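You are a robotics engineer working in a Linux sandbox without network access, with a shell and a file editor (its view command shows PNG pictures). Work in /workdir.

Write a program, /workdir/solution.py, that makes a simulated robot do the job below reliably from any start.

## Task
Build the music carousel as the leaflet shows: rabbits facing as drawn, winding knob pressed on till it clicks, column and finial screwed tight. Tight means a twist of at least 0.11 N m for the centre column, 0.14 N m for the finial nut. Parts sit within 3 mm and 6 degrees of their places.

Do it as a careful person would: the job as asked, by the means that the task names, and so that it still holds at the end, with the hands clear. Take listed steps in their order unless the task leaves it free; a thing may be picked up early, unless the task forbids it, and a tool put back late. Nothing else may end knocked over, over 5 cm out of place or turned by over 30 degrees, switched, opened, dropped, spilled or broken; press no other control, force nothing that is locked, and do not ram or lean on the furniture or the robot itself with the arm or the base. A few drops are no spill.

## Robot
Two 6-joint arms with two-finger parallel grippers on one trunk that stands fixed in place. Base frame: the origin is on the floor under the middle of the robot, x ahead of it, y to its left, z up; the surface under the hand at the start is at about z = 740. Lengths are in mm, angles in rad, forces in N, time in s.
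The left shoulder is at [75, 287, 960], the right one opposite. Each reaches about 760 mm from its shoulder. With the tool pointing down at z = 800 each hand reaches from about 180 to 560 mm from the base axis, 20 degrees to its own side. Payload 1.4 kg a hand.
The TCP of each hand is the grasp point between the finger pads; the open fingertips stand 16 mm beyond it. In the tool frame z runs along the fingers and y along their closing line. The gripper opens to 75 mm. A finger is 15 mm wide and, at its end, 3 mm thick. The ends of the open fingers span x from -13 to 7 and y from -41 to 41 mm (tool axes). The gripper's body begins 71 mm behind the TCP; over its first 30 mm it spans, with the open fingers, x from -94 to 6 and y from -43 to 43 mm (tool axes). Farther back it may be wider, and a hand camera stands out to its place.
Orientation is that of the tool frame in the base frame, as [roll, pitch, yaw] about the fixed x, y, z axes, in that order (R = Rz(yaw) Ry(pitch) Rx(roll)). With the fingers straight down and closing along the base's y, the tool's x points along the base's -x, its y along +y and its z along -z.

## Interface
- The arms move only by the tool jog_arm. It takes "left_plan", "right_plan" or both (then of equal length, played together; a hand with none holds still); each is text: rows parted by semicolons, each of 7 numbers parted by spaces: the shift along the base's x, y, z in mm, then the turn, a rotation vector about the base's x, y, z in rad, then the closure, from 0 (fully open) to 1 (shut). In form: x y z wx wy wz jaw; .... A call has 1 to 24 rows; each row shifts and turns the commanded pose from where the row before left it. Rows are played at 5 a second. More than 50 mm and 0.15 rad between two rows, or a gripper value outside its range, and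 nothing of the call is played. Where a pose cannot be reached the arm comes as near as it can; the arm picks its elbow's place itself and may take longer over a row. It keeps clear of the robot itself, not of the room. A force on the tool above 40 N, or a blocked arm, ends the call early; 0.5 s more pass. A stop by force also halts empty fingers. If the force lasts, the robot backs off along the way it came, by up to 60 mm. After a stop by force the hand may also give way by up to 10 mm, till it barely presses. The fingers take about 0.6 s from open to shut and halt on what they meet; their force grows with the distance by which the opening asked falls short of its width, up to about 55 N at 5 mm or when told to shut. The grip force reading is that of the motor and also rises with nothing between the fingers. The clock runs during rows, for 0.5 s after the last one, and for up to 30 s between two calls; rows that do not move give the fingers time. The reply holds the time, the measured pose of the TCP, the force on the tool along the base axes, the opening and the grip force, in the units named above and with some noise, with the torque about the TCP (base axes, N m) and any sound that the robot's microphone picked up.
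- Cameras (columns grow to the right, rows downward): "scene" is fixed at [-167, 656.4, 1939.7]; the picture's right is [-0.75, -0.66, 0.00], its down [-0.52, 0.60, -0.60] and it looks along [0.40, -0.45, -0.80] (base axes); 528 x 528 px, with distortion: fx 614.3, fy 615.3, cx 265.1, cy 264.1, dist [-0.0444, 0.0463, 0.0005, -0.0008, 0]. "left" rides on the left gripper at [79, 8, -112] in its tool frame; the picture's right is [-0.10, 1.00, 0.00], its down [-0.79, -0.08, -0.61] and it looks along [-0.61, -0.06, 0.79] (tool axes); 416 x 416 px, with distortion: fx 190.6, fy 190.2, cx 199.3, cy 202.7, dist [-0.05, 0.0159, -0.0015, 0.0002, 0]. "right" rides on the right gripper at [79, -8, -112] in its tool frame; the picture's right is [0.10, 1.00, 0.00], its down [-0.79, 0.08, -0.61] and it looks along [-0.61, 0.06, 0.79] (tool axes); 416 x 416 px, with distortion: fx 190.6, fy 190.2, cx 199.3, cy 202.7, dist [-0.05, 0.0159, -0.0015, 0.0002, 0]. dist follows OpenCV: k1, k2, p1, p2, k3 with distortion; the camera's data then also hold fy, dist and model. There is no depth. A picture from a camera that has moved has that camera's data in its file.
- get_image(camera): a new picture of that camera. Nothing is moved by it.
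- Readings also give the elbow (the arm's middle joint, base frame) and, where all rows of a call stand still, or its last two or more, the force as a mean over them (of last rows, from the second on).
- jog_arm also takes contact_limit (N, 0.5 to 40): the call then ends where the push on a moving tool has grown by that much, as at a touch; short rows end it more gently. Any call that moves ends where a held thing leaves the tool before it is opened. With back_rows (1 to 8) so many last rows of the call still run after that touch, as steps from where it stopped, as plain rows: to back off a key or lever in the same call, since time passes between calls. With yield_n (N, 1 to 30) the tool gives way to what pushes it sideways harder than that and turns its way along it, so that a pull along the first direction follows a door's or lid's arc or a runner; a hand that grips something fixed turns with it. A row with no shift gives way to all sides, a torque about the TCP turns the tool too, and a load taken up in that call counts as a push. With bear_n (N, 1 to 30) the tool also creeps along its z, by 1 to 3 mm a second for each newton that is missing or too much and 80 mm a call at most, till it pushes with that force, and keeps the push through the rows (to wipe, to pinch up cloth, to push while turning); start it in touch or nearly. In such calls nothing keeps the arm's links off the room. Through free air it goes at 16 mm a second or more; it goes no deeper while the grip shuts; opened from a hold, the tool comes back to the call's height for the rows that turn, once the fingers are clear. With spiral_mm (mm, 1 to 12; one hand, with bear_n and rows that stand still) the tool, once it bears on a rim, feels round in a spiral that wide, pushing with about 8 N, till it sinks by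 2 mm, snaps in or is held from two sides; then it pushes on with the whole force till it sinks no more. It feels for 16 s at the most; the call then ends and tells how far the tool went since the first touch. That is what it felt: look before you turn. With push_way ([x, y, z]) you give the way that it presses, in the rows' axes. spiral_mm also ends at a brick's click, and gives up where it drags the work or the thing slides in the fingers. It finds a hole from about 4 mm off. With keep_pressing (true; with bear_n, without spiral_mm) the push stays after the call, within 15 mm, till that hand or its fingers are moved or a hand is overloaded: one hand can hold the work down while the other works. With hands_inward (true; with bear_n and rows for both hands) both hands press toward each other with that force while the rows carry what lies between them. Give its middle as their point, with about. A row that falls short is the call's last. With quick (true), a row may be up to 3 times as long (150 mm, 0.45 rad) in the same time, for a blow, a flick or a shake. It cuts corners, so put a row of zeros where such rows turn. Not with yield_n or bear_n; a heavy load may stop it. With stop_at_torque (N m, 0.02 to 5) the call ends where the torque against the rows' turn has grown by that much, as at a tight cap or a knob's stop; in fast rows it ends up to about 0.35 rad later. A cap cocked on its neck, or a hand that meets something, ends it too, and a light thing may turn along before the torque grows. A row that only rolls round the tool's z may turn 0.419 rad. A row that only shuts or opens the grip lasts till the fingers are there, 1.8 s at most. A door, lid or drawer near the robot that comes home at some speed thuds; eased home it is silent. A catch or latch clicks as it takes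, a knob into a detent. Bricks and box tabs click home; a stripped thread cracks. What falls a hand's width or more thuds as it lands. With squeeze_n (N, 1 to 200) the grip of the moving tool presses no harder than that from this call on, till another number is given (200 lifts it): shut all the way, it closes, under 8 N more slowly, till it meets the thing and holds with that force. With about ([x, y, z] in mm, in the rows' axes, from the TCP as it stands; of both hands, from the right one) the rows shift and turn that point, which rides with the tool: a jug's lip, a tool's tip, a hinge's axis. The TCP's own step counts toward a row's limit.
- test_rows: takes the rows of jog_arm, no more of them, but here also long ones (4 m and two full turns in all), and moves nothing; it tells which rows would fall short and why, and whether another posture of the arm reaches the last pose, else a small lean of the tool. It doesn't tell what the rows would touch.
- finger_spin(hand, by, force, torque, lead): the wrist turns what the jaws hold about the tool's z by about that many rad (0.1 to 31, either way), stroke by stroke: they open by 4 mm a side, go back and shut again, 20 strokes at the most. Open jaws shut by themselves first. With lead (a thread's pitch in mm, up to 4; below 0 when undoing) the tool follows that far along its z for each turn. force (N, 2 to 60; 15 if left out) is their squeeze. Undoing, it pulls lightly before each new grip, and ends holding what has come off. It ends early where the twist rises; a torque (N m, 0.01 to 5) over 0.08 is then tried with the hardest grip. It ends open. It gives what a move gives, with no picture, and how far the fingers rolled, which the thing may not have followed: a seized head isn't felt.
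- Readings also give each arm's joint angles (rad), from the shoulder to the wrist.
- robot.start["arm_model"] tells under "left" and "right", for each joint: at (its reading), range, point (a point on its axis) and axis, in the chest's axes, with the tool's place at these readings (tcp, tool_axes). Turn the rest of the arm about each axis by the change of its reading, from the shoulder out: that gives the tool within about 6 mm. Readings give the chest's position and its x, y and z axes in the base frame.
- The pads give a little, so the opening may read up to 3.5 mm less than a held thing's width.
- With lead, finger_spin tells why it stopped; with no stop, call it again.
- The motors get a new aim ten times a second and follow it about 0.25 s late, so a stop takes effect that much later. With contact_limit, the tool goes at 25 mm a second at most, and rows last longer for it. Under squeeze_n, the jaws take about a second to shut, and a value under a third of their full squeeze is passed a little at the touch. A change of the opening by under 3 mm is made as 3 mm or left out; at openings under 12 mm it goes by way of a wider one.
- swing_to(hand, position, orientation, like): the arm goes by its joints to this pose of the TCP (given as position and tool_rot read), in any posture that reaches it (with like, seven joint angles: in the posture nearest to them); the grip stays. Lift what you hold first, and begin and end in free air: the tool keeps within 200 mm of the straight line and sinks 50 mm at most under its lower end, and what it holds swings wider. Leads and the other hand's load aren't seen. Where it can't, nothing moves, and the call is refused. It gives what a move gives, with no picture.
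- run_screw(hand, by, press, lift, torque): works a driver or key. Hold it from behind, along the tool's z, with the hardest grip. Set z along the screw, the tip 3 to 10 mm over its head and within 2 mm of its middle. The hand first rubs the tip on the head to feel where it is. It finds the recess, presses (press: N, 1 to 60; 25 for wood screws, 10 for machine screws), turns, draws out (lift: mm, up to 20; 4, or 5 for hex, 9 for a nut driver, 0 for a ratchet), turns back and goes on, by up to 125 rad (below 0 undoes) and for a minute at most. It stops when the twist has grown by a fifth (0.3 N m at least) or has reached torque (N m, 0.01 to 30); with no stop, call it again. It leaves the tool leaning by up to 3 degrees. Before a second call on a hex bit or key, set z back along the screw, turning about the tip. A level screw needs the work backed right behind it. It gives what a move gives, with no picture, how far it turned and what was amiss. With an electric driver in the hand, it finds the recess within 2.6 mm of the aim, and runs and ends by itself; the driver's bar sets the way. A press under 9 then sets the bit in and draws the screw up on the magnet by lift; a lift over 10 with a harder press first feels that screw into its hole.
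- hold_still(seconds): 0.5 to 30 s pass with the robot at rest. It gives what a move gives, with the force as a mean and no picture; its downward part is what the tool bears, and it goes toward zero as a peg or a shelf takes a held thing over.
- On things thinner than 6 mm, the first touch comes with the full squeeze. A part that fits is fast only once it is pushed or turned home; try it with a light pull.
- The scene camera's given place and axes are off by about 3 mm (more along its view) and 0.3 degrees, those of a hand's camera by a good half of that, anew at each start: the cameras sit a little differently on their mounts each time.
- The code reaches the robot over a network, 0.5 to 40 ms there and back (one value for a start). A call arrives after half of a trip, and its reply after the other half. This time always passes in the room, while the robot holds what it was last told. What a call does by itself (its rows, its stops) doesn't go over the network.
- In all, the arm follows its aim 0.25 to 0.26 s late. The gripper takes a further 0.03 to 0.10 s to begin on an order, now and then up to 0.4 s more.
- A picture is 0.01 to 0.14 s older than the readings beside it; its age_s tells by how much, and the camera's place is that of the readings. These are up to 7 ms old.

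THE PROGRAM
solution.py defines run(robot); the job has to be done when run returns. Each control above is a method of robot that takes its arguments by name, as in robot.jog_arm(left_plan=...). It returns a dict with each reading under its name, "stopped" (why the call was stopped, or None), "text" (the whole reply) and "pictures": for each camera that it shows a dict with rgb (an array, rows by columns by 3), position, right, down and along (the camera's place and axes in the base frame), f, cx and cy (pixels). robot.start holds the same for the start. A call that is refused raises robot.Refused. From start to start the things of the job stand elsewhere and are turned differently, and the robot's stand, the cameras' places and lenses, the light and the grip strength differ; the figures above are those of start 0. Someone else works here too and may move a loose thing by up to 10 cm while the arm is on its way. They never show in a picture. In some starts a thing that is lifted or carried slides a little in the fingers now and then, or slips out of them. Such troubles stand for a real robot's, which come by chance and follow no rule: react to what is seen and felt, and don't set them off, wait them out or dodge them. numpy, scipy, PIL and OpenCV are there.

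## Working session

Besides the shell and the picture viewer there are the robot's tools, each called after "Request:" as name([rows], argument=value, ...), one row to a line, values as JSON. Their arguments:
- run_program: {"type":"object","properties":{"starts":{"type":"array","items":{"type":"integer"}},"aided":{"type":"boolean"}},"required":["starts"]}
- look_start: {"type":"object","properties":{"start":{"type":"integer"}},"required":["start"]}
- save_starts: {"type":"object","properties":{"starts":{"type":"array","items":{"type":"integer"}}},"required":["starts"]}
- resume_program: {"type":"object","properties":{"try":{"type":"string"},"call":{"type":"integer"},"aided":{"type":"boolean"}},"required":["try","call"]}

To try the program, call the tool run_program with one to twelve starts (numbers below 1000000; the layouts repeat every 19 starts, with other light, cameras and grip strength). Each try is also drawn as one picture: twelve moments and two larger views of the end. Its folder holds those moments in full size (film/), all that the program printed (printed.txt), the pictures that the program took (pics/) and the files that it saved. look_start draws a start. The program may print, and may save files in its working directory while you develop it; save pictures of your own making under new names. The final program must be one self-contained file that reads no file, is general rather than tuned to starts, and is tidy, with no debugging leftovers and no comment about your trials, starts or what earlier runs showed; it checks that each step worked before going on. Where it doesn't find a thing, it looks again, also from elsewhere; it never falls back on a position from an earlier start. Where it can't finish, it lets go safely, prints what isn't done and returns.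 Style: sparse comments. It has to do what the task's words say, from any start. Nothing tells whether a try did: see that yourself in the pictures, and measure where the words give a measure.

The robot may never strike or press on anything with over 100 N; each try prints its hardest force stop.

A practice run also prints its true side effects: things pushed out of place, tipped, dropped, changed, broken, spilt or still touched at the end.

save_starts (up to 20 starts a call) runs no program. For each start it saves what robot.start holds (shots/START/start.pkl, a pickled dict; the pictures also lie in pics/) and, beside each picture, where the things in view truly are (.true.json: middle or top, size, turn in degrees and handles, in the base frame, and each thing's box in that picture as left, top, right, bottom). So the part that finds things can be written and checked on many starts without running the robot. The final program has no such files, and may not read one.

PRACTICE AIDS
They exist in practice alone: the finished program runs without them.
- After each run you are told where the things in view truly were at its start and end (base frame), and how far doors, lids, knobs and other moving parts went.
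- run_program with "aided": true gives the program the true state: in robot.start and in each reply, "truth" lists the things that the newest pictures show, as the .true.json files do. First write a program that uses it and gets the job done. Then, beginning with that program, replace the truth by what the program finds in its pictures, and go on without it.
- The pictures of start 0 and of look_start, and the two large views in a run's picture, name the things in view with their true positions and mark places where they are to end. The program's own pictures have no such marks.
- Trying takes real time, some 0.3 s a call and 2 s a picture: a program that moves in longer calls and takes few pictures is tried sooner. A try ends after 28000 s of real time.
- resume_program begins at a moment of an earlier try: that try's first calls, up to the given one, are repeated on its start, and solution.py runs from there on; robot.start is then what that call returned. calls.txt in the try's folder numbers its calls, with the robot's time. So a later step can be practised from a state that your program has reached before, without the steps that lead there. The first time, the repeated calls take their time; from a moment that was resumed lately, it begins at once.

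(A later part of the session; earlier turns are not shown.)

```bash
cd /workdir && cat dev/p3_view.py dev/p5_world.py
```

```text
# ---------------------------------------------------------------- pictures

OPPONENT = np.array([[1 / 3, 1 / 3, 1 / 3], [1.5, -1.5, 0], [0.7, 0.7, -1.4]])
UNKNOWN = -2


def sample(image, uv):
    flat = np.asarray(uv, np.float32).reshape(-1, 2)
    padded = np.resize(flat, (len(flat) // 1024 + 1, 1024, 2))
    got = cv2.remap(image, padded, None, cv2.INTER_LINEAR, borderMode=cv2.BORDER_REPLICATE)
    return got.reshape(-1, 3)[:len(flat)].reshape(*np.shape(uv)[:-1], 3)


class View:
    """A picture with its lens and its colour gradients."""

    def __init__(self, picture, smooth=0.7):
        self.rgb = np.asarray(picture["rgb"], np.float32)
        self.size = np.array(self.rgb.shape[1::-1])
        self.f = np.array([picture["f"], picture.get("fy", picture["f"])])
        self.c = np.array([picture["cx"], picture["cy"]])
        self.dist = np.array(picture.get("dist", np.zeros(5)), float)
        u, _, vt = np.linalg.svd(np.array([picture[k] for k in ("right", "down", "along")], float).T)
        self.given = pose(u @ vt, picture["position"])
        self.mean = cv2.GaussianBlur(self.rgb, (0, 0), 2.5) + 14
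        self.fine, self.wide = self.gradients(smooth), self.gradients(1.6)

    def gradients(self, sigma):
        soft = cv2.GaussianBlur(self.rgb, (0, 0), sigma)
        return [cv2.Scharr(soft, cv2.CV_32F, dx, 1 - dx, scale=1 / 32) for dx in (1, 0)]

    def project(self, P):
        """Pixels of points in the camera's frame."""
        x, y = np.moveaxis(np.clip(P[..., :2] / np.maximum(P[..., 2:], 1e-3), -1.8, 1.8), -1, 0)
        k1, k2, p1, p2, k3 = self.dist
        r2 = x * x + y * y
        s = 1 + r2 * (k1 + r2 * (k2 + r2 * k3))
        return self.c + self.f * np.stack([x * s + 2 * p1 * x * y + p2 * (r2 + 2 * x * x),
                                           y * s + 2 * p2 * x * y + p1 * (r2 + 2 * y * y)], -1)

    def rays(self, uv):
        P = np.c_[(uv - self.c) / self.f, np.ones(len(uv))]
        for _ in range(6):
            P[:, :2] += (uv - self.project(P)) / self.f
        return unit(P)

    def inside(self, uv, margin=4):
        return np.all((uv > margin) & (uv < self.size - 1 - margin), -1)

    def across(self, gradients, uv, e):
        """How well the colour step at uv, across each edge of e, agrees with the expected one."""
        g = sample(gradients[0], uv) * e.normal[:, :1] + sample(gradients[1], uv) * e.normal[:, 1:]
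        return (g / sample(self.mean, e.uv if gradients is self.fine else uv)) @ OPPONENT.T


def trace(items, camera, D):
    """Distance, shaded colour and item index for rays D (camera's frame); items are (shape, pose) pairs."""
    eye, D = camera[:3, 3], D @ camera[:3, :3].T
    far = np.where(D[:, 2] < -0.02, (TABLE - eye[2]) / np.minimum(D[:, 2], -0.02), 1e5)
    colour, up = np.tile(np.array(PINE, float), (len(D), 1)), np.ones(len(D))
    who = np.full(len(D), -1)
    for k, (shape, T) in enumerate(items):
        middle, radius = shape.ball
        o = apply(T, middle) - eye
        i = np.nonzero(o @ o - np.maximum(D @ o, 0) ** 2 < radius ** 2)[0]
        if len(i):
            t, N, C = shape.cast(apply(inv(T), eye), D[i] @ T[:3, :3])
            near = t < far[i] + 0.01
            i = i[near]
            far[i], colour[i], up[i], who[i] = t[near], C[near], N[near] @ T[2, :3], k
    return far, colour * (0.66 + 0.34 * up[:, None]), who


class Edges:
    """The edge points of the wanted items that a camera should see, with the colour step across each."""

    def __init__(self, view, camera, items, wanted, spacing=2.5):
        parts = []
        for k in wanted:
            shape, T = items[k]
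            eye = apply(inv(T), camera[:3, 3])
            step = spacing * max(norm(eye - shape.ball[0]), 100) / view.f[0]
            P, tangent = shape.edges(eye, step)
            C = inv(camera) @ T
            parts.append(np.c_[np.full(len(P), k), np.arange(len(P)), np.full(len(P), step), P, apply(C, P),
                               apply(C, P + 0.1 * tangent)])
        A = np.vstack(parts)
        A = A[(A[:, 8] > 20) & view.inside(view.project(A[:, 6:9]))]
        uv = view.project(A[:, 6:9])
        along = view.project(A[:, 9:12]) - uv
        distance = np.linalg.norm(A[:, 6:9], axis=1)
        normal = unit(along)[:, ::-1] * [1, -1]
        offsets = np.array([0.25, 1.0, -1.0, 3.0, -3.0, -0.25])[:, None, None]
        far, colour, who = trace(items, camera, view.rays((uv + offsets * normal).reshape(-1, 2)))
        far, colour, who = far.reshape(6, -1), colour.reshape(6, -1, 3), who.reshape(6, -1)
        step = (colour[1] - colour[2]) / ((colour[1] + colour[2]) / 2 + 14) @ OPPONENT.T
        size = np.linalg.norm(step, axis=1)
        own = who == A[:, 0]
        covered = ((far < distance - 4) & ~own & (who >= 0)).any(0)
        keep = (np.maximum(far[0], far[5]) > distance - 1) & ~covered & (size > 0.15) & (own[1] | own[2])
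        keep &= np.linalg.norm(along, axis=1) > 0.03 * view.f[0] / distance
        rival = sum(np.linalg.norm((colour[a] - colour[b]) / (colour[a] + 14) @ OPPONENT.T, axis=1)
                    for a, b in ((1, 3), (2, 4)))
        self.item, self.index, self.step = A[keep, 0].astype(int), A[keep, 1].astype(int), A[keep, 2]
        self.point, self.uv, self.normal = A[keep, 3:6], uv[keep], normal[keep]
        self.way, self.size = unit(step[keep]), size[keep]
        self.trust = (np.minimum(size / 0.6, 1) / (1 + 1.5 * rival / np.maximum(size, 0.1)))[keep]

    def subset(self, chosen):
        few = copy(self)
        few.__dict__ = {name: value[chosen] for name, value in vars(self).items()}
        return few

    def agreement(self, g):
        along = (g * self.way).sum(-1)
        return along - 0.4 * np.sqrt(np.maximum((g * g).sum(-1) - along ** 2, 0))

    def score(self, view, uv):
        """From 0 to 1 for each point: whether its edge shows at uv."""
        s = self.agreement(view.across(view.wide, uv, self))
        return np.clip(s / (0.03 + 0.09 * self.size), -0.3, 1) * view.inside(uv, 1)

    def match(self, view, uv, reach):
        """The offset along each normal from uv to the edge in the picture, and its weight."""
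        d = np.arange(-reach - 0.5, reach + 0.6, 0.5)
        g = view.across(view.fine, uv + d[:, None, None] * self.normal, self)
        s, a = self.agreement(g), (g * self.way).sum(-1)
        peak = (a[1:-1] >= a[:-2]) & (a[1:-1] > a[2:])
        merit = peak * np.maximum(s[1:-1], 0) * np.exp(-0.7 * (d[1:-1, None] / reach) ** 2)
        k, i = merit.argmax(0) + 1, np.arange(len(uv))
        curve = np.minimum(a[k - 1, i] - 2 * a[k, i] + a[k + 1, i], -1e-9)
        offset = d[k] + np.clip(0.25 * (a[k - 1, i] - a[k + 1, i]) / curve, -0.3, 0.3)
        strength = np.clip((s[k, i] - 0.012) / (0.02 + 0.08 * self.size), 0, 1)
        return offset, self.trust * strength * (merit[k - 1, i] > 0)




# ---------------------------------------------------------------- where things are

def spread(xy, z=0.03, tilt=0.02, yaw=0.0):
    """Standard deviations of a pose, from millimetres and degrees."""
    return np.array([xy, xy, z, tilt * DEG, tilt * DEG, yaw * DEG])


class Thing:
    """A part or a camera. Its pose is held in the frame of what carries it."""
    ESTIMATES = ("parent", "local", "shown", "seen")

    def __init__(self, kind, parent, local, shape=None):
        self.kind, self.parent, self.local, self.shape = kind, parent, local, shape or SHAPES.get(kind)
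        self.index = np.arange(0)
        self.shown, self.seen = 0.0, 0.0

    def pose(self):
        return self.local if self.parent is None else self.parent.pose() @ self.local

    def shift(self, d):
        self.local = nudged(self.local, d)

    def rides_on(self, other):
        return self is other or isinstance(self.parent, Thing) and self.parent.rides_on(other)

    def twists(self, size):
        """The motion about the base's origin for a unit change of each estimated number."""
        M = np.zeros((6, size)) if self.parent is None else self.parent.twists(size)
        if len(self.index):
            R = np.eye(3) if self.parent is None else self.parent.pose()[:3, :3]
            M[:, self.index] = np.block([[R, np.cross(self.pose()[:3, 3], R.T).T], [np.zeros((3, 3)), R]])
        return M


class World:
    """One Kalman filter over the things, the cameras and the arms' errors, fed with edges."""

    def __init__(self):
        self.nodes, self.things, self.cov = [], [], np.zeros((0, 0))
        self.random = np.random.default_rng(0)

    def enrol(self, node, sigma):
        node.index = len(self.cov) + np.arange(len(sigma))
        self.cov = block_diag(self.cov, np.diag(np.square(sigma)))
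        self.nodes.append(node)
        if getattr(node, "shape", None):
            self.things.append(node)
        return node

    def loosen(self, thing, sigma, pivot=None):
        """Allows for a shift, and for a turn about a pivot given in the carrier's frame."""
        A = np.diag(sigma)
        if pivot is not None:
            A[:3, 3:] = np.cross(A[3:, 3:], thing.local[:3, 3] - pivot).T
        self.cov[np.ix_(thing.index, thing.index)] += A @ A.T

    def put(self, thing, parent, local, sigma, pivot=None):
        thing.parent, thing.local = parent, local
        self.cov[thing.index] = self.cov[:, thing.index] = 0
        self.loosen(thing, sigma, pivot)

    def rest(self, part, T, sigma):
        """Takes a loose part to be at T, or just above or below that where it would rest on something."""
        P = apply(T, part.shape.outline)
        foot = P[P[:, 2] < P[:, 2].min() + 1].mean(0)
        others = [(thing.shape, thing.pose()) for thing in self.things if thing is not part]
        air = trace(others, at(*foot[:2], P[:, 2].min() + 6), np.array([[0, 0, -1.0]]))[0][0] - 6
        if abs(air) < 5:
            T, sigma = above(T, -air), sigma * [1, 1, 0.3 if lies(T) else 0.1, 1, 1, 1]
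        self.put(part, None, T, sigma, foot)

    def evolve(self, node, keep, sigma):
        """Lets a node's numbers fade to a share of themselves and take on new noise."""
        self.cov[node.index] *= keep[:, None]
        self.cov[:, node.index] *= keep
        self.cov[node.index, node.index] += np.square(sigma)

    def shift(self, d):
        for node in self.nodes:
            if d[node.index].any():
                node.shift(d[node.index])

    def linearise(self, view, camera, things, wanted):
        """The edges to expect, and how their pixels move with the estimated numbers."""
        eye, items = camera.pose(), [(t.shape, t.pose()) for t in things]
        e = Edges(view, eye, items, [things.index(t) for t in wanted])
        size = len(self.cov)
        J, own = np.zeros((len(e.uv), 2, size)), camera.twists(size)
        for k in np.unique(e.item):
            m = e.item == k
            P = apply(items[k][1], e.point[m])
            g = np.stack([view.project(apply(inv(eye), P + 0.01 * d)) - e.uv[m] for d in np.eye(3)], -1) / 0.01
            J[m] = np.concatenate([g, np.cross(P[:, None], g)], -1) @ (things[k].twists(size) - own)
        return e, J

    def search(self, view, e, J):
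        """The likeliest change of the estimate, where it's too unsure for the edges to be matched at once."""
        values, vectors = np.linalg.eigh(self.cov)
        root = vectors * np.sqrt(np.maximum(values, 0))
        share = e.trust / np.sqrt(20 + np.bincount(e.item, e.trust)[e.item])
        chosen = self.random.choice(len(share), min(260, len(share)), False, share / share.sum())
        few, A = e.subset(chosen), (J[chosen] @ root).reshape(-1, len(root))
        _, sizes, ways = np.linalg.svd(A / np.sqrt(len(chosen)), full_matrices=False)
        count = min(8, (sizes > 0.8).sum())
        if count == 0 or sizes[0] < 1.5:
            return np.zeros(len(root))
        sizes, ways = sizes[:count], ways[:count]
        A = A @ ways.T
        Z = self.random.normal(size=(int(min(6000, 100 * np.prod(1 + sizes[:3] / 2))), count)) * 1.3
        Z[0] = 0
        for pixels in (3.0, 2.0, 1.3, 0.8, 0.5, 0):
            merit = np.concatenate([few.score(view, few.uv + (z @ A.T).reshape(len(z), -1, 2)).sum(1)
                                    for z in np.array_split(Z, len(Z) // 300 + 1)]) - 0.5 * (Z ** 2).sum(1)
            best = Z[np.argsort(-merit)[:16]]
            Z = np.vstack([best, np.repeat(best, 25, 0)
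                           + self.random.normal(size=(25 * len(best), count)) * np.minimum(pixels / sizes, 0.7)])
        return root @ ways.T @ best[0]

    def observe(self, view, camera, wanted, screens=()):
        """Fits the estimate to a picture, and notes for each thing how much of it showed and matched."""
        things = self.things + list(screens)
        for thing in wanted:
            thing.shown = thing.seen = 0.0
        e, J = self.linearise(view, camera, things, wanted)
        if e.trust.sum() < 5:
            return
        moved = self.search(view, e, J)
        self.shift(moved)
        belief = np.ones(len(things))
        for reach in (4.0, 3.0, 2.0):
            e, J = self.linearise(view, camera, things, wanted)
            offset, weight = e.match(view, e.uv, reach)
            J = np.einsum("ni,nik->nk", e.normal, J)
            active = np.nonzero(np.abs(J).sum(0) > 1e-6)[0]
            J, P = J[:, active], self.cov[:, active]
            counted = weight * belief[e.item] / (1 + np.bincount(e.item, weight)[e.item] / 60) / 0.5 ** 2
            miss = offset
            for _ in range(5):
                w = counted / (1 + (miss / (0.3 * reach)) ** 2)
                H = J.T @ (J * w[:, None])
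                gain = P @ np.linalg.inv(np.eye(len(active)) + H @ P[active])
                total = gain @ (J.T @ (w * (offset + J @ moved[active])))
                miss = offset - J @ (total - moved)[active]
            self.shift(total - moved)
            moved = total
            shown = np.bincount(e.item, e.trust, len(things))
            seen = np.bincount(e.item, weight * (np.abs(miss) < 1.1), len(things)) / (shown + 1e-6)
            belief = np.clip((seen - 0.12) / 0.2, 0, 1)
        self.cov = self.cov - gain @ H @ P.T
        self.cov = (self.cov + self.cov.T) / 2
        for thing, a, b in zip(things, shown, seen):
            if thing in wanted:
                thing.shown, thing.seen = a, b

    def family(self, body):
        return [thing for thing in self.things if thing.rides_on(body)]

    def matched(self, body):
        """How much edge of a thing and its load the last picture should have shown, and how much it did."""
        return np.array([(t.shown, t.shown * t.seen) for t in self.family(body)]).sum(0)

    def save(self):
        return self.cov.copy(), [{name: getattr(node, name) for name in node.ESTIMATES} for node in self.nodes]

    def restore(self, saved):
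        self.cov = saved[0].copy()
        for node, values in zip(self.nodes, saved[1]):
            vars(node).update(values)

    def recheck(self, view, camera, screens, body, sigma, gain, least=0.35, pivot=None):
        """Tries whether a thing has moved by about sigma, and keeps that if gain times as much of it then fits."""
        saved, (expected, before), was = self.save(), self.matched(body), body.local
        self.loosen(body, sigma, pivot)
        self.observe(view, camera, self.family(body), screens)
        shown, seen = self.matched(body)
        better = seen > max(gain * before + 2, least * max(shown, 0.8 * expected))
        log("  moved" if better else "  stays", body.kind, before, seen, shown, gap(body.local, was) * [1, 1, 1, 57, 57, 57])
        if not better:
            self.restore(saved)
        return better

    def clearance(self, P, skip=()):
        """How near the points come to the table, to the robot's body or to a thing."""
        least = min(P[:, 2].min() - TABLE, (P[:, ::2] - PLATFORM).max(1).min())
        for thing in self.things:
            if thing not in skip:
                Q = apply(inv(thing.pose()), P)
                middle, radius = thing.shape.ball
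                Q = Q[np.linalg.norm(Q - middle, axis=1) < radius + min(least, 40)]
                if len(Q):
                    least = min(least, thing.shape.distance(Q).min())
        return least
```

```bash
cd /workdir && sed -n 1,420p dev/p8_job.py
```

```text
# ---------------------------------------------------------------- the job

# How a part is held: its width there, where the fingers close, how low their tips go, and how hard they press.
HOLDS = {
    "case": (8, (91, 0), 22, 25),
    "movement": (6, (0, 0), 34, 40), "large gear": (18.4, (0, 0), 5.5, 25), "small gear": (15.8, (0, 0), 5.5, 25),
    "deck": (25.7, SPINDLE, 12.3, 30), "tree": (22.6, (0, 0), 17, 25), "knob": (22.2, (0, 0), 4, 25),
    "turntable": (22, (0, 0), 8, 30), "column": (21.8, (0, 0), 50, 30), "rabbit": (10, (0, 0), 23, 35),
    "pole": (7.2, (0, 0), 50, 50), "canopy": (22.4, (0, 0), 25.5, 30), "finial": (20.6, (0, 0), 2.5, 30),
}
# How a part that lies on its side is held, best first: its width there, and how far along it.
SIDE_HOLDS = {
    "movement": [(6, z) for z in (45, 36)], "tree": [(22.6, z) for z in (27, 22, 32)], "knob": [(22.2, 9)],
    "rabbit": [(10, 28), (24.2, 5), (10, 20), (24.2, 3.5)], "finial": [(20.6, 6)],
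    "column": [(21.8, z) for z in (58, 66, 44, 28, 10)],
    "pole": [(7.2, z) for z in (54, 61, 44, 33, 20, 8)] + [(68, 34)],
}
# How far above its seat a part first meets it, and above which height it isn't down.
ENTRIES = {
    "movement": (4.6, 2.4), "large gear": (64, 4), "small gear": (14, 4), "deck": (50, 2.8), "tree": (8, 3.5),
    "knob": (12.5, 5), "turntable": (30, 3.5), "column": (8, 4), "rabbit": (7, 3), "pole": (10.4, 4),
    "canopy": (43, 3), "finial": (3, 1.8),
}
# Where a part is aimed, try after try: ahead, to the left and turned.
AIMS = ((0, 0, 0), (0, 0, 0), (1.3, 0, 1), (-1.3, 0, -1), (0, 1.2, -1), (0, -1.2, 1), (2.4, 0, 0), (-2.4, 0, 0))
DECK_EDGE = ((83, 63), (83, -63), (-83, -63), (-35, -65))
TIGHT = {"column": 0.11, "finial": 0.14}
FREE_TURNING = ("tree", "knob", "column", "pole", "finial")
SLIDE = np.array([1, 0.2, 3, 0.5 * DEG, 3 * DEG, 4 * DEG])
CREEP = np.array([0.15, 0.05, 0.15, 0.1 * DEG, 0.35 * DEG, 0.3 * DEG])
SWING = np.array([0.1, 0.05, 0.2, 0.1 * DEG, 1.5 * DEG, 0.3 * DEG])
Way = namedtuple("Way", "cost arm hold width seat", defaults=(np.inf, None, None, None, None))


def hold_pose(x, y, floor, yaw, tilt):
    """The tool's pose in a part's frame, with the pads' ends on the line x, y and their lowest corner at floor."""
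    R = tool_axes(yaw, tilt)
    low = (np.array([(FRONT, 0, 14), (2, 0, TIP), (-4, 0, TIP), (-19, 0, 0)]) @ R.T)[:, 2].min()
    return pose(R, [*((x, y) - (R @ [-1.5, 0, 10])[:2]), floor - low])


def opening_for(T, width):
    return min(width + (9 if lies(T) else 14), 75)


def opening_after(kind, width):
    """How far the fingers open to let go. A rabbit's nose and tail stand out over its base."""
    return width + (10 if kind != "rabbit" else 7 if width < 20 else 22)


def side_holds(kind, T):
    heading, lowest = np.arctan2(T[1, 2], T[0, 2]), apply(T, SHAPES[kind].outline)[:, 2].min()
    for rank, (width, place) in enumerate(SIDE_HOLDS[kind]):
        x, y, z = apply(T, [0, 0, place])
        rolls, depths = (0, -14, 14) if 20 < width < 30 else (0,), (7,)
        yaws = np.array([0, np.pi]) + (np.pi / 2 if width > 60 else 0)
        if kind == "rabbit":
            across = (at(yaw=-heading) @ T)[1:3, int(width < 20)]
            rolls, depths = [wrap(np.arctan2(across[1], across[0]), np.pi) / DEG], (4.5, 2)
        for roll, depth, yaw, tilt in product(rolls, depths, yaws, (-38, -32, -15, 0, 14, 25, 34, 40)):
            hold = (inv(T) @ at(x, y, z, heading) @ pose(rot([roll * DEG, 0, 0]), np.zeros(3))
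                    @ hold_pose(0, 0, -min(z - lowest - 1, depth, 7 - abs(roll) / 5), yaw, tilt * DEG))
            if abs(roll) < 30 and SHAPES[kind].distance(apply(hold, gripper_points(width + 4))).min() > 0:
                yield hold, width, (tilt / 30) ** 2 + (roll / 8) ** 2 + rank / 2 + (depths[0] - depth) / 2


def holds_for(kind, T):
    """The ways to hold a part that is at T: the tool's pose on it, the width between the fingers and a cost."""
    width, (x, y), floor, _ = HOLDS[kind]
    if kind == "case":
        return [(hold_pose(side * x, y, floor, np.pi / 2, tilt * DEG), width, (tilt / 15) ** 2 + (y / 50) ** 2)
                for side in (-1, 1) for y in (-40, -20, 0) for tilt in (0, 10, 20, 30)]
    if lies(T):
        return list(side_holds(kind, T))
    yaws, shifts = ((0, 180), (0, -5, 5)) if kind == "rabbit" else (range(0, 360, 15), (0,))
    return [(hold_pose(x + shift, y, floor, yaw * DEG, tilt * DEG), width, (tilt / 14) ** 2 + (shift / 8) ** 2)
            for yaw in yaws for shift in shifts for tilt in range(-28, 43, 7)]


def turned(parent, local, step=30):
    """A seat, turned every way about its axis."""
    return [Thing("seat", parent, local @ at(yaw=turn * DEG)) for turn in range(0, 360, step)]


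def heading_of(tool):
    return np.arctan2(-tool[1, 0], -tool[0, 0])


def base_of(arm):
    return np.array([60, -300 * SIDE[arm.hand], 0])


def strain(arm, T, lift):
    """How awkward it is for an arm to be at T and above it."""
    q = np.array([joints(arm.hand, above(T, h)) for h in (0, lift)])
    room = np.minimum(q - LOW, HIGH - q).min(0)
    if room.min() < 0.01:
        return np.inf
    return 12 * (np.maximum(0.37 - room, 0) ** 2).sum() + 0.35 * q[0, 5] ** 2 + q[0, 4] ** 2


def shows(view, arm, part):
    """Whether a hand's last picture shows a part where it's thought to be, by its edges or by its colours."""
    return part.seen > 0.4 or part.seen + Comparison(view, arm, part).presence(part.pose()) > 0.4


class Job:
    def __init__(self, robot):
        self.robot, self.world = robot, World()
        self.arms = [Arm(robot, self.world, hand) for hand in SIDE]
        self.scene = self.world.enrol(Thing("camera", None, View(robot.start["pictures"]["scene"]).given),
                                      spread(3.5, 4, 0.3, 0.3))
        self.parts, self.bodies, self.known, self.origins, self.shunned = {}, [], [], {}, []
        self.ends = table_ends(self.first_views())
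        for name in ("case", *LAYOUT):
            body = self.world.enrol(Thing(name, None, at(z=TABLE)), np.zeros(6))
            self.bodies.append(body)
            for kind, x, y in LAYOUT.get(name, ()):
                part = self.world.enrol(Thing(kind, body, at(x, y, 5)), spread(0.4, yaw=0.5))
                self.parts.setdefault(kind, []).append(part)
        self.case = self.bodies[0]

    def first_views(self):
        return [(view, view.given) for view in map(View, self.robot.start["pictures"].values())]

    # -------- moving about

    def nearest(self, spot):
        return min(self.arms, key=lambda arm: norm((spot - base_of(arm))[:2]))

    def lowest_first(self):
        return sorted(self.arms, key=lambda arm: arm.pose()[2, 3])

    def travel(self, arm, T, margin=18):
        """Goes to T over whatever stands between."""
        P, start = gripper_points(max(arm.opening, 75 * (1 - arm.jaw))), arm.pose()
        if arm.held:
            P = np.vstack([P, apply(arm.held.local, arm.held.shape.outline)])
        for height in np.arange(min(start[2, 3], T[2, 3], 1050), 1060, 12):
            ends = [above(end, max(height - end[2, 3], 0)) for end in (start, T)]
            a, b = (reach(arm.hand, end, PADS) for end in ends)
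            count = int(norm(start[:3, 3] - T[:3, 3]) / 20 + np.abs(a - b).max() / 0.3) + 2
            if all(self.world.clearance(apply(forward(arm.hand, a + (b - a) * u), P), [arm.held]) > margin
                   for u in np.linspace(0, 1, count)):
                break
        up = arm.straight(start, ends[0], 20) if height > start[2, 3] + 1 else []
        down = arm.straight(ends[1], T, 16) if height > T[2, 3] + 1 else []
        arm.follow(up + arm.arc(a, b) + down)

    def park(self, arm, raised=False):
        """Draws an arm in and turns it aside, but not past the table's end. Where that is little, it can be raised."""
        fits = [a for a in np.arange(0, 1.5, 0.05) if 285 * np.sin(a) + 48 * np.cos(a) < self.ends[arm.hand] - 340]
        heading = -SIDE[arm.hand] * max(fits, default=0)
        tilt, z = (0.75, 1150) if raised and abs(heading) < 0.5 else (0, 985)
        T = pose(tool_axes(heading, tilt), base_of(arm) + [175 * np.cos(heading), 175 * np.sin(heading), z])
        if norm(gap(T, arm.pose())[:3]) > 35:
            self.travel(arm, T)

    def open_wide(self, arm):
        while self.world.clearance(apply(arm.pose(), gripper_points(75))) < 10 and arm.pose()[2, 3] < 960:
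            arm.line(above(arm.pose(), 30), 9)
        arm.jaw = 0.0

    def settle(self, arm, goal, point, within, pace=6.0):
        """Moves till a point of the tool lies where goal() wants it, going by the readings."""
        for _ in range(3):
            arm.line(goal(), pace, point)
            miss = apply(goal(), point) - apply(arm.pose(), point)
            log("  settle", miss)
            if norm(miss * [1, 1, 0.4]) < within:
                break
        if norm(miss) > 12:
            raise Trouble(f"the {arm.hand} arm doesn't get to where it should")

    def align(self, arm, goal, point, within, tries=3):
        """The same, going by pictures."""
        for _ in range(tries):
            self.settle(arm, goal, point, 0.8 * within)
            self.look(arm)
            miss = apply(goal(), point) - apply(arm.pose(), point)
            log("align", miss)
            if norm(miss * [1, 1, 0.4]) < within:
                break

    # -------- seeing

    def look(self, arm, ignored=None):
        """Takes a picture, and follows what has been pushed aside or has slid in the fingers."""
        view = arm.look(ignored=ignored)
        sight = (view, arm.camera, arm.gripper)
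        for body in self.bodies:
            shown, seen = self.world.matched(body)
            shaded = arm.held in self.parts["deck"] and norm(gap(arm.held.pose(), body.pose())[:2]) < 40
            if body.parent is None and shown > 150 and seen < 0.45 * shown and not shaded:
                log("poor", body.kind, shown, seen)
                if not self.world.recheck(*sight, body, spread(5, yaw=4), 1.4) and seen < 0.25 * shown:
                    self.world.recheck(*sight, body, spread(30, yaw=12), 2)
        if arm.held and arm.held.seen < 0.4 and arm.held.kind != "pole":
            self.world.recheck(*sight, arm.held, SLIDE, 1.8, 0.55, PADS)
        return view

    def overview(self):
        for arm in self.lowest_first():
            self.park(arm)
        return View(self.robot.get_image(camera="scene")["pictures"]["scene"])

    def survey(self):
        log("ends", self.ends)
        view = self.overview()
        for body in self.bodies:
            self.find(body, view, self.first_views())

    def fits(self, body, view, camera, screens, cameras, sigma):
        """Whether a picture bears out where the pictures of cameras put the case or a tray."""
        saved = self.world.save()
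        self.world.put(body, None, locate(self.world.family(body), cameras), sigma)
        self.world.observe(view, camera, self.world.family(body), screens)
        shown, seen = self.world.matched(body)
        log("located", body.kind, body.local[:2, 3], yaw_of(body.local) / DEG, shown, seen)
        if seen > 0.55 * shown + 10:
            return True
        self.world.restore(saved)
        return False

    def find(self, body, view, others):
        """Finds the case or a tray in the scene camera's picture, or else looks for it with the hands."""
        scene = [(view, self.scene.pose())]
        if (self.fits(body, view, self.scene, (), scene, spread(10, yaw=3))
                or self.fits(body, view, self.scene, (), scene + others, spread(20, yaw=7))):
            return
        guess = locate(self.world.family(body), scene + others)[:3, 3]
        for spot in (guess, *([500, y, TABLE] for y in (0, -300, 300, -600))):
            arm = self.nearest(spot)
            if abs(spot[1]) < self.ends[arm.hand] - 150:
                self.ready(arm, spot)
                self.travel(arm, self.viewpoint(arm, spot, 0, 0.3, 1000))
                view = arm.look()
                if self.fits(body, view, arm.camera, arm.gripper, [(view, arm.camera.pose())], spread(14, yaw=5)):
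                    return
        raise Trouble(f"the {body.kind} can't be found")

    def viewpoint(self, arm, spot, turn=0.0, tilt=0.0, z=950):
        """A pose from which a spot shows between the fingers, from a side that is turned off the arm's way."""
        base = base_of(arm)
        heading = np.arctan2(*(spot - base)[1::-1]) + turn
        way = (spot - base)[:2] - 50 * np.array([np.cos(heading), np.sin(heading)])
        out = np.clip(norm(way), 190, 400)
        tilt += np.clip((norm(way) - out) / 250, 0, 0.4)
        T = pose(tool_axes(heading, tilt), base + [*(out * unit(way)), z])
        while self.world.clearance(apply(T, gripper_points(75))) < 25:
            T = above(T, 10)
        return T

    def beside(self, arm, part):
        """A pose from which a part shows from another side than now."""
        T = above(arm.pose(), 15)
        pivot = at(*part.pose()[:3, 3])
        ways = [pivot @ at(yaw=turn) @ inv(pivot) @ T for turn in (-0.9, -0.6, 0.6, 0.9)] + [T]
        return min(ways, key=lambda U: min(strain(arm, U, 0), 50) + 20 * (U is T))

    def ready(self, arm, spot):
        """Clears the way for an arm. At its first use it views the kit from three sides, which shows its errors."""
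        for other in self.arms:
            if other is not arm:
                self.park(other, raised=True)
        if arm not in self.known:
            for turn, tilt, z in ((0, 0, 950), (0.5, 0.25, 930), (-0.5, 0.1, 910)):
                self.travel(arm, self.viewpoint(arm, spot, turn, tilt, z))
                arm.look(calibrate=True)
            self.known.append(arm)

    # -------- taking hold

    def choose(self, part, start, seats, rise):
        """The arm, hold and seat that are easiest to reach at both ends and leave the gripper clear."""
        def crowding(T, hold, opening):
            P = gripper_points(opening)
            room = min(self.world.clearance(apply(above(T @ hold, h), P), [part]) for h in (3 * lies(T), 15))
            return 3 * max(4 - room, 0) + 0.05 * max(12 - room, 0) if room > 0.5 else np.inf

        def hidden(way):
            """How badly a pole's foot shows: behind something, or end on."""
            T, eye = way.seat.pose(), (way.hold @ way.arm.mount)[:3, 3]
            sight = apply(T, np.linspace(0, eye, 25)) + [0, 0, 12]
            return 2 * (self.world.clearance(sight, [part, way.seat.parent]) < 6) + 8 * (unit(eye)[2] > 0.94)
        best = Way()
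        firsts = [Way(cost + strain(arm, start @ hold, 25 if lies(start) else 60), arm, hold, width)
                  for hold, width, cost in holds_for(part.kind, start) for arm in self.arms]
        for cost, arm, hold, width, _ in sorted(firsts, key=lambda way: way.cost):
            if cost >= best.cost:
                break
            ways = [Way(cost + 1.5 * strain(arm, seat.pose() @ hold, rise), arm, hold, width, seat) for seat in seats]
            ways = sorted((way for way in ways if way.cost < best.cost), key=lambda way: way.cost)
            tight = crowding(start, hold, opening_for(start, width)) if ways else 0
            for way in ways:
                if way.cost + tight < best.cost:
                    end = crowding(way.seat.pose(), hold, max(opening_after(part.kind, width) - 4, width + 6))
                    total = way.cost + max(tight, end) + (hidden(way) if part.kind == "pole" else 0)
                    total += 4 * sum(norm(way.seat.pose()[:3, 3] - place) < 20 for place in self.shunned)
                    best = way._replace(cost=total) if total < best.cost else best
        return best

    def confirm(self, arm, part):
        """Checks that a part is where it's expected. It, or its tray, may have been pushed a little."""
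        self.world.loosen(part, spread(1, yaw=1))
        view = self.look(arm)
        sight = (view, arm.camera, arm.gripper)
        log("seen", part.kind, part.seen, part.shown, Comparison(view, arm, part).presence(part.pose()))
        if part.seen < 0.4 and part.parent in self.bodies:
            self.world.recheck(*sight, part.parent, spread(8, yaw=3), 1.25)
        if part.seen < 0.4 and not self.world.recheck(*sight, part, spread(6, yaw=10), 1.6):
            if Comparison(view, arm, part).presence(part.pose()) < (0.3 if part.seen < 0.15 else 0):
                raise Trouble(f"the {part.kind} isn't where it was")

    def take(self, part, way):
        _, arm, hold, width, _ = way

        def goal(height=0.0):
            return above(part.pose() @ hold, height)
        outline = apply(part.pose(), part.shape.outline) - goal()[:3, 3]
        clear = outline[np.hypot(*outline.T[:2]) < 50, 2].max() + TIP
        self.ready(arm, part.pose()[:3, 3])
        arm.jaw = 1 - opening_for(part.pose(), width) / 75
        self.travel(arm, goal(clear + 30))
        self.confirm(arm, part)
        if strain(arm, goal(), 10) == np.inf:
            raise Trouble(f"the {part.kind} is out of reach")
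        self.settle(arm, lambda: goal(clear + 4), PADS, 3.5, 10)
        self.align(arm, lambda: goal(0.5), PADS, 1.4)
        arm.grip(0, HOLDS[part.kind][3])
        if abs(arm.opening - width + 1) > 3:
            raise Trouble(f"the {part.kind} isn't between the fingers")
        self.world.loosen(part, spread(0.7, tilt=1 if part.kind == "pole" else 0.2, yaw=1))
        arm.imprint = Imprint(arm.look(), arm.camera.pose(), self.world.things + arm.gripper, part)
        local, planned = inv(arm.pose()) @ part.pose(), inv(hold)
        log("grip", arm.opening, width, gap(local, planned) * [1, 1, 1, 57, 57, 57], part.seen)
        local = pose(rot(gap(local, planned)[3:] * [0, 1, 0]) @ planned[:3, :3], local[:3, 3])
        local[1, 3] = planned[1, 3]
        self.origins[part] = Thing("seat", part.parent, part.local)
        self.world.put(part, arm, local, np.array([0.3, 0.2, 0.3, 0.5 * DEG, 0.8 * DEG, 1.0 * DEG]), PADS)
        arm.held, arm.width = part, arm.opening

    def release(self, arm, parent, local, sigma):
        arm.relax()
        part, arm.held = arm.held, None
        self.world.put(part, parent, local, sigma)
        arm.grip(opening_after(part.kind, arm.opening))

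    def draw_case(self, case):
        """Slides the case, by a wall, to where the hands can stand upright over it."""
        T, trays = self.case.pose(), self.bodies[1:]
        outline = self.case.shape.outline[::3] * [1, 1, 0] + [0, 0, 8]

        def effort(p):
            far = [min(max(norm((tray.pose()[:3, 3] - base_of(arm))[:2]) - 450, 0) ** 2 / 4
                       + max(norm(p - base_of(arm)[:2]) - 385, 0) ** 2 for arm in self.arms) for tray in trays]
            return far[0] + 2 * far[1] + 3 * norm(p - T[:2, 3])
        spots = [np.array([x, y]) for x in np.arange(335, 470, 15) for y in T[1, 3] + np.arange(-120, 121, 10)]
        for spot in sorted(spots, key=effort):
            if effort(spot) > effort(T[:2, 3]) - 1500:
                return
            if all(self.world.clearance(apply(at(*(spot + u * (T[:2, 3] - spot)), TABLE, yaw_of(T)), outline)
                                        + [0, 0, 2], [self.case]) > 9 for u in (0, 0.2, 0.4, 0.6)):
                break
        log("spot", spot)
        goal = Thing("seat", None, at(*spot, TABLE, yaw_of(T)))
        way = self.choose(self.case, T, [goal], 40)
        arm, hold = way.arm, way.hold
        if not arm:
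            raise Trouble("the case is out of reach")
        self.take(self.case, way)
        arm.touching = True
        arm.line(goal.pose() @ hold, 12)
        beyond = np.clip(gap(goal.pose() @ hold, arm.pose())[:2], -25, 25)
        arm.line(at(*beyond) @ goal.pose() @ hold, 8)
        self.set_down_case(arm)
        arm.line(above(arm.pose(), 70), 14)
        self.look(arm)
        log("case", self.case.pose()[:3, 3], yaw_of(self.case.pose()) / DEG, self.case.seen)

    def set_down_case(self, arm):
        T = upright(self.case.pose())
        T[2, 3] = TABLE
        self.release(arm, None, T, spread(4, yaw=3))

    # -------- fitting a part

    def unsettle(self, base):
        """Allows for the play of what takes a part. The turntable turns and rocks at a touch."""
        if base:
            self.world.loosen(base, spread(0.2, 0.1, 1, 1.8) if base.kind == "turntable" else spread(0.12, yaw=0.07))

    def lift(self, arm):
        """Lifts what a hand has taken. A part that lies under something is first drawn out."""
        part, start = arm.held, arm.pose()
        if not lies(part.pose()):
            return arm.line(above(start, 22), 6)
        P = apply(part.pose(), part.shape.outline)
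        shifts = [np.array([r * np.cos(a), r * np.sin(a), 0]) for r in (8, 16, 26) for a in np.arange(12) * np.pi / 6]
        free = (d for d in [np.zeros(3)] + shifts
                if all(self.world.clearance(P + d + [0, 0, h], [part]) > 0.15 * norm(d) for h in (6, 10, 15, 22)))
        start = at(*next(free, np.zeros(3))) @ start
        arm.line(above(start, 1), 4)
        arm.line(above(start, 20), 5)
        if gap(arm.pose(), start)[2] < 9:
            self.release(arm, None, part.pose(), spread(2, 2, 2, 4))
            raise Trouble(f"the {part.kind} is caught")

    def hover(self, arm, seat, height):
        self.travel(arm, above(seat.pose() @ inv(arm.held.local), height))
        self.look(arm)

    def rehearse(self, way, height):
        """Views the case with the empty hand from where the deck, which will hide it, is to be held."""
        self.ready(way.arm, way.seat.pose()[:3, 3])
        self.travel(way.arm, above(way.seat.pose() @ way.hold, height))
        self.world.loosen(self.case, spread(2, yaw=1.5))
        self.look(way.arm)
```

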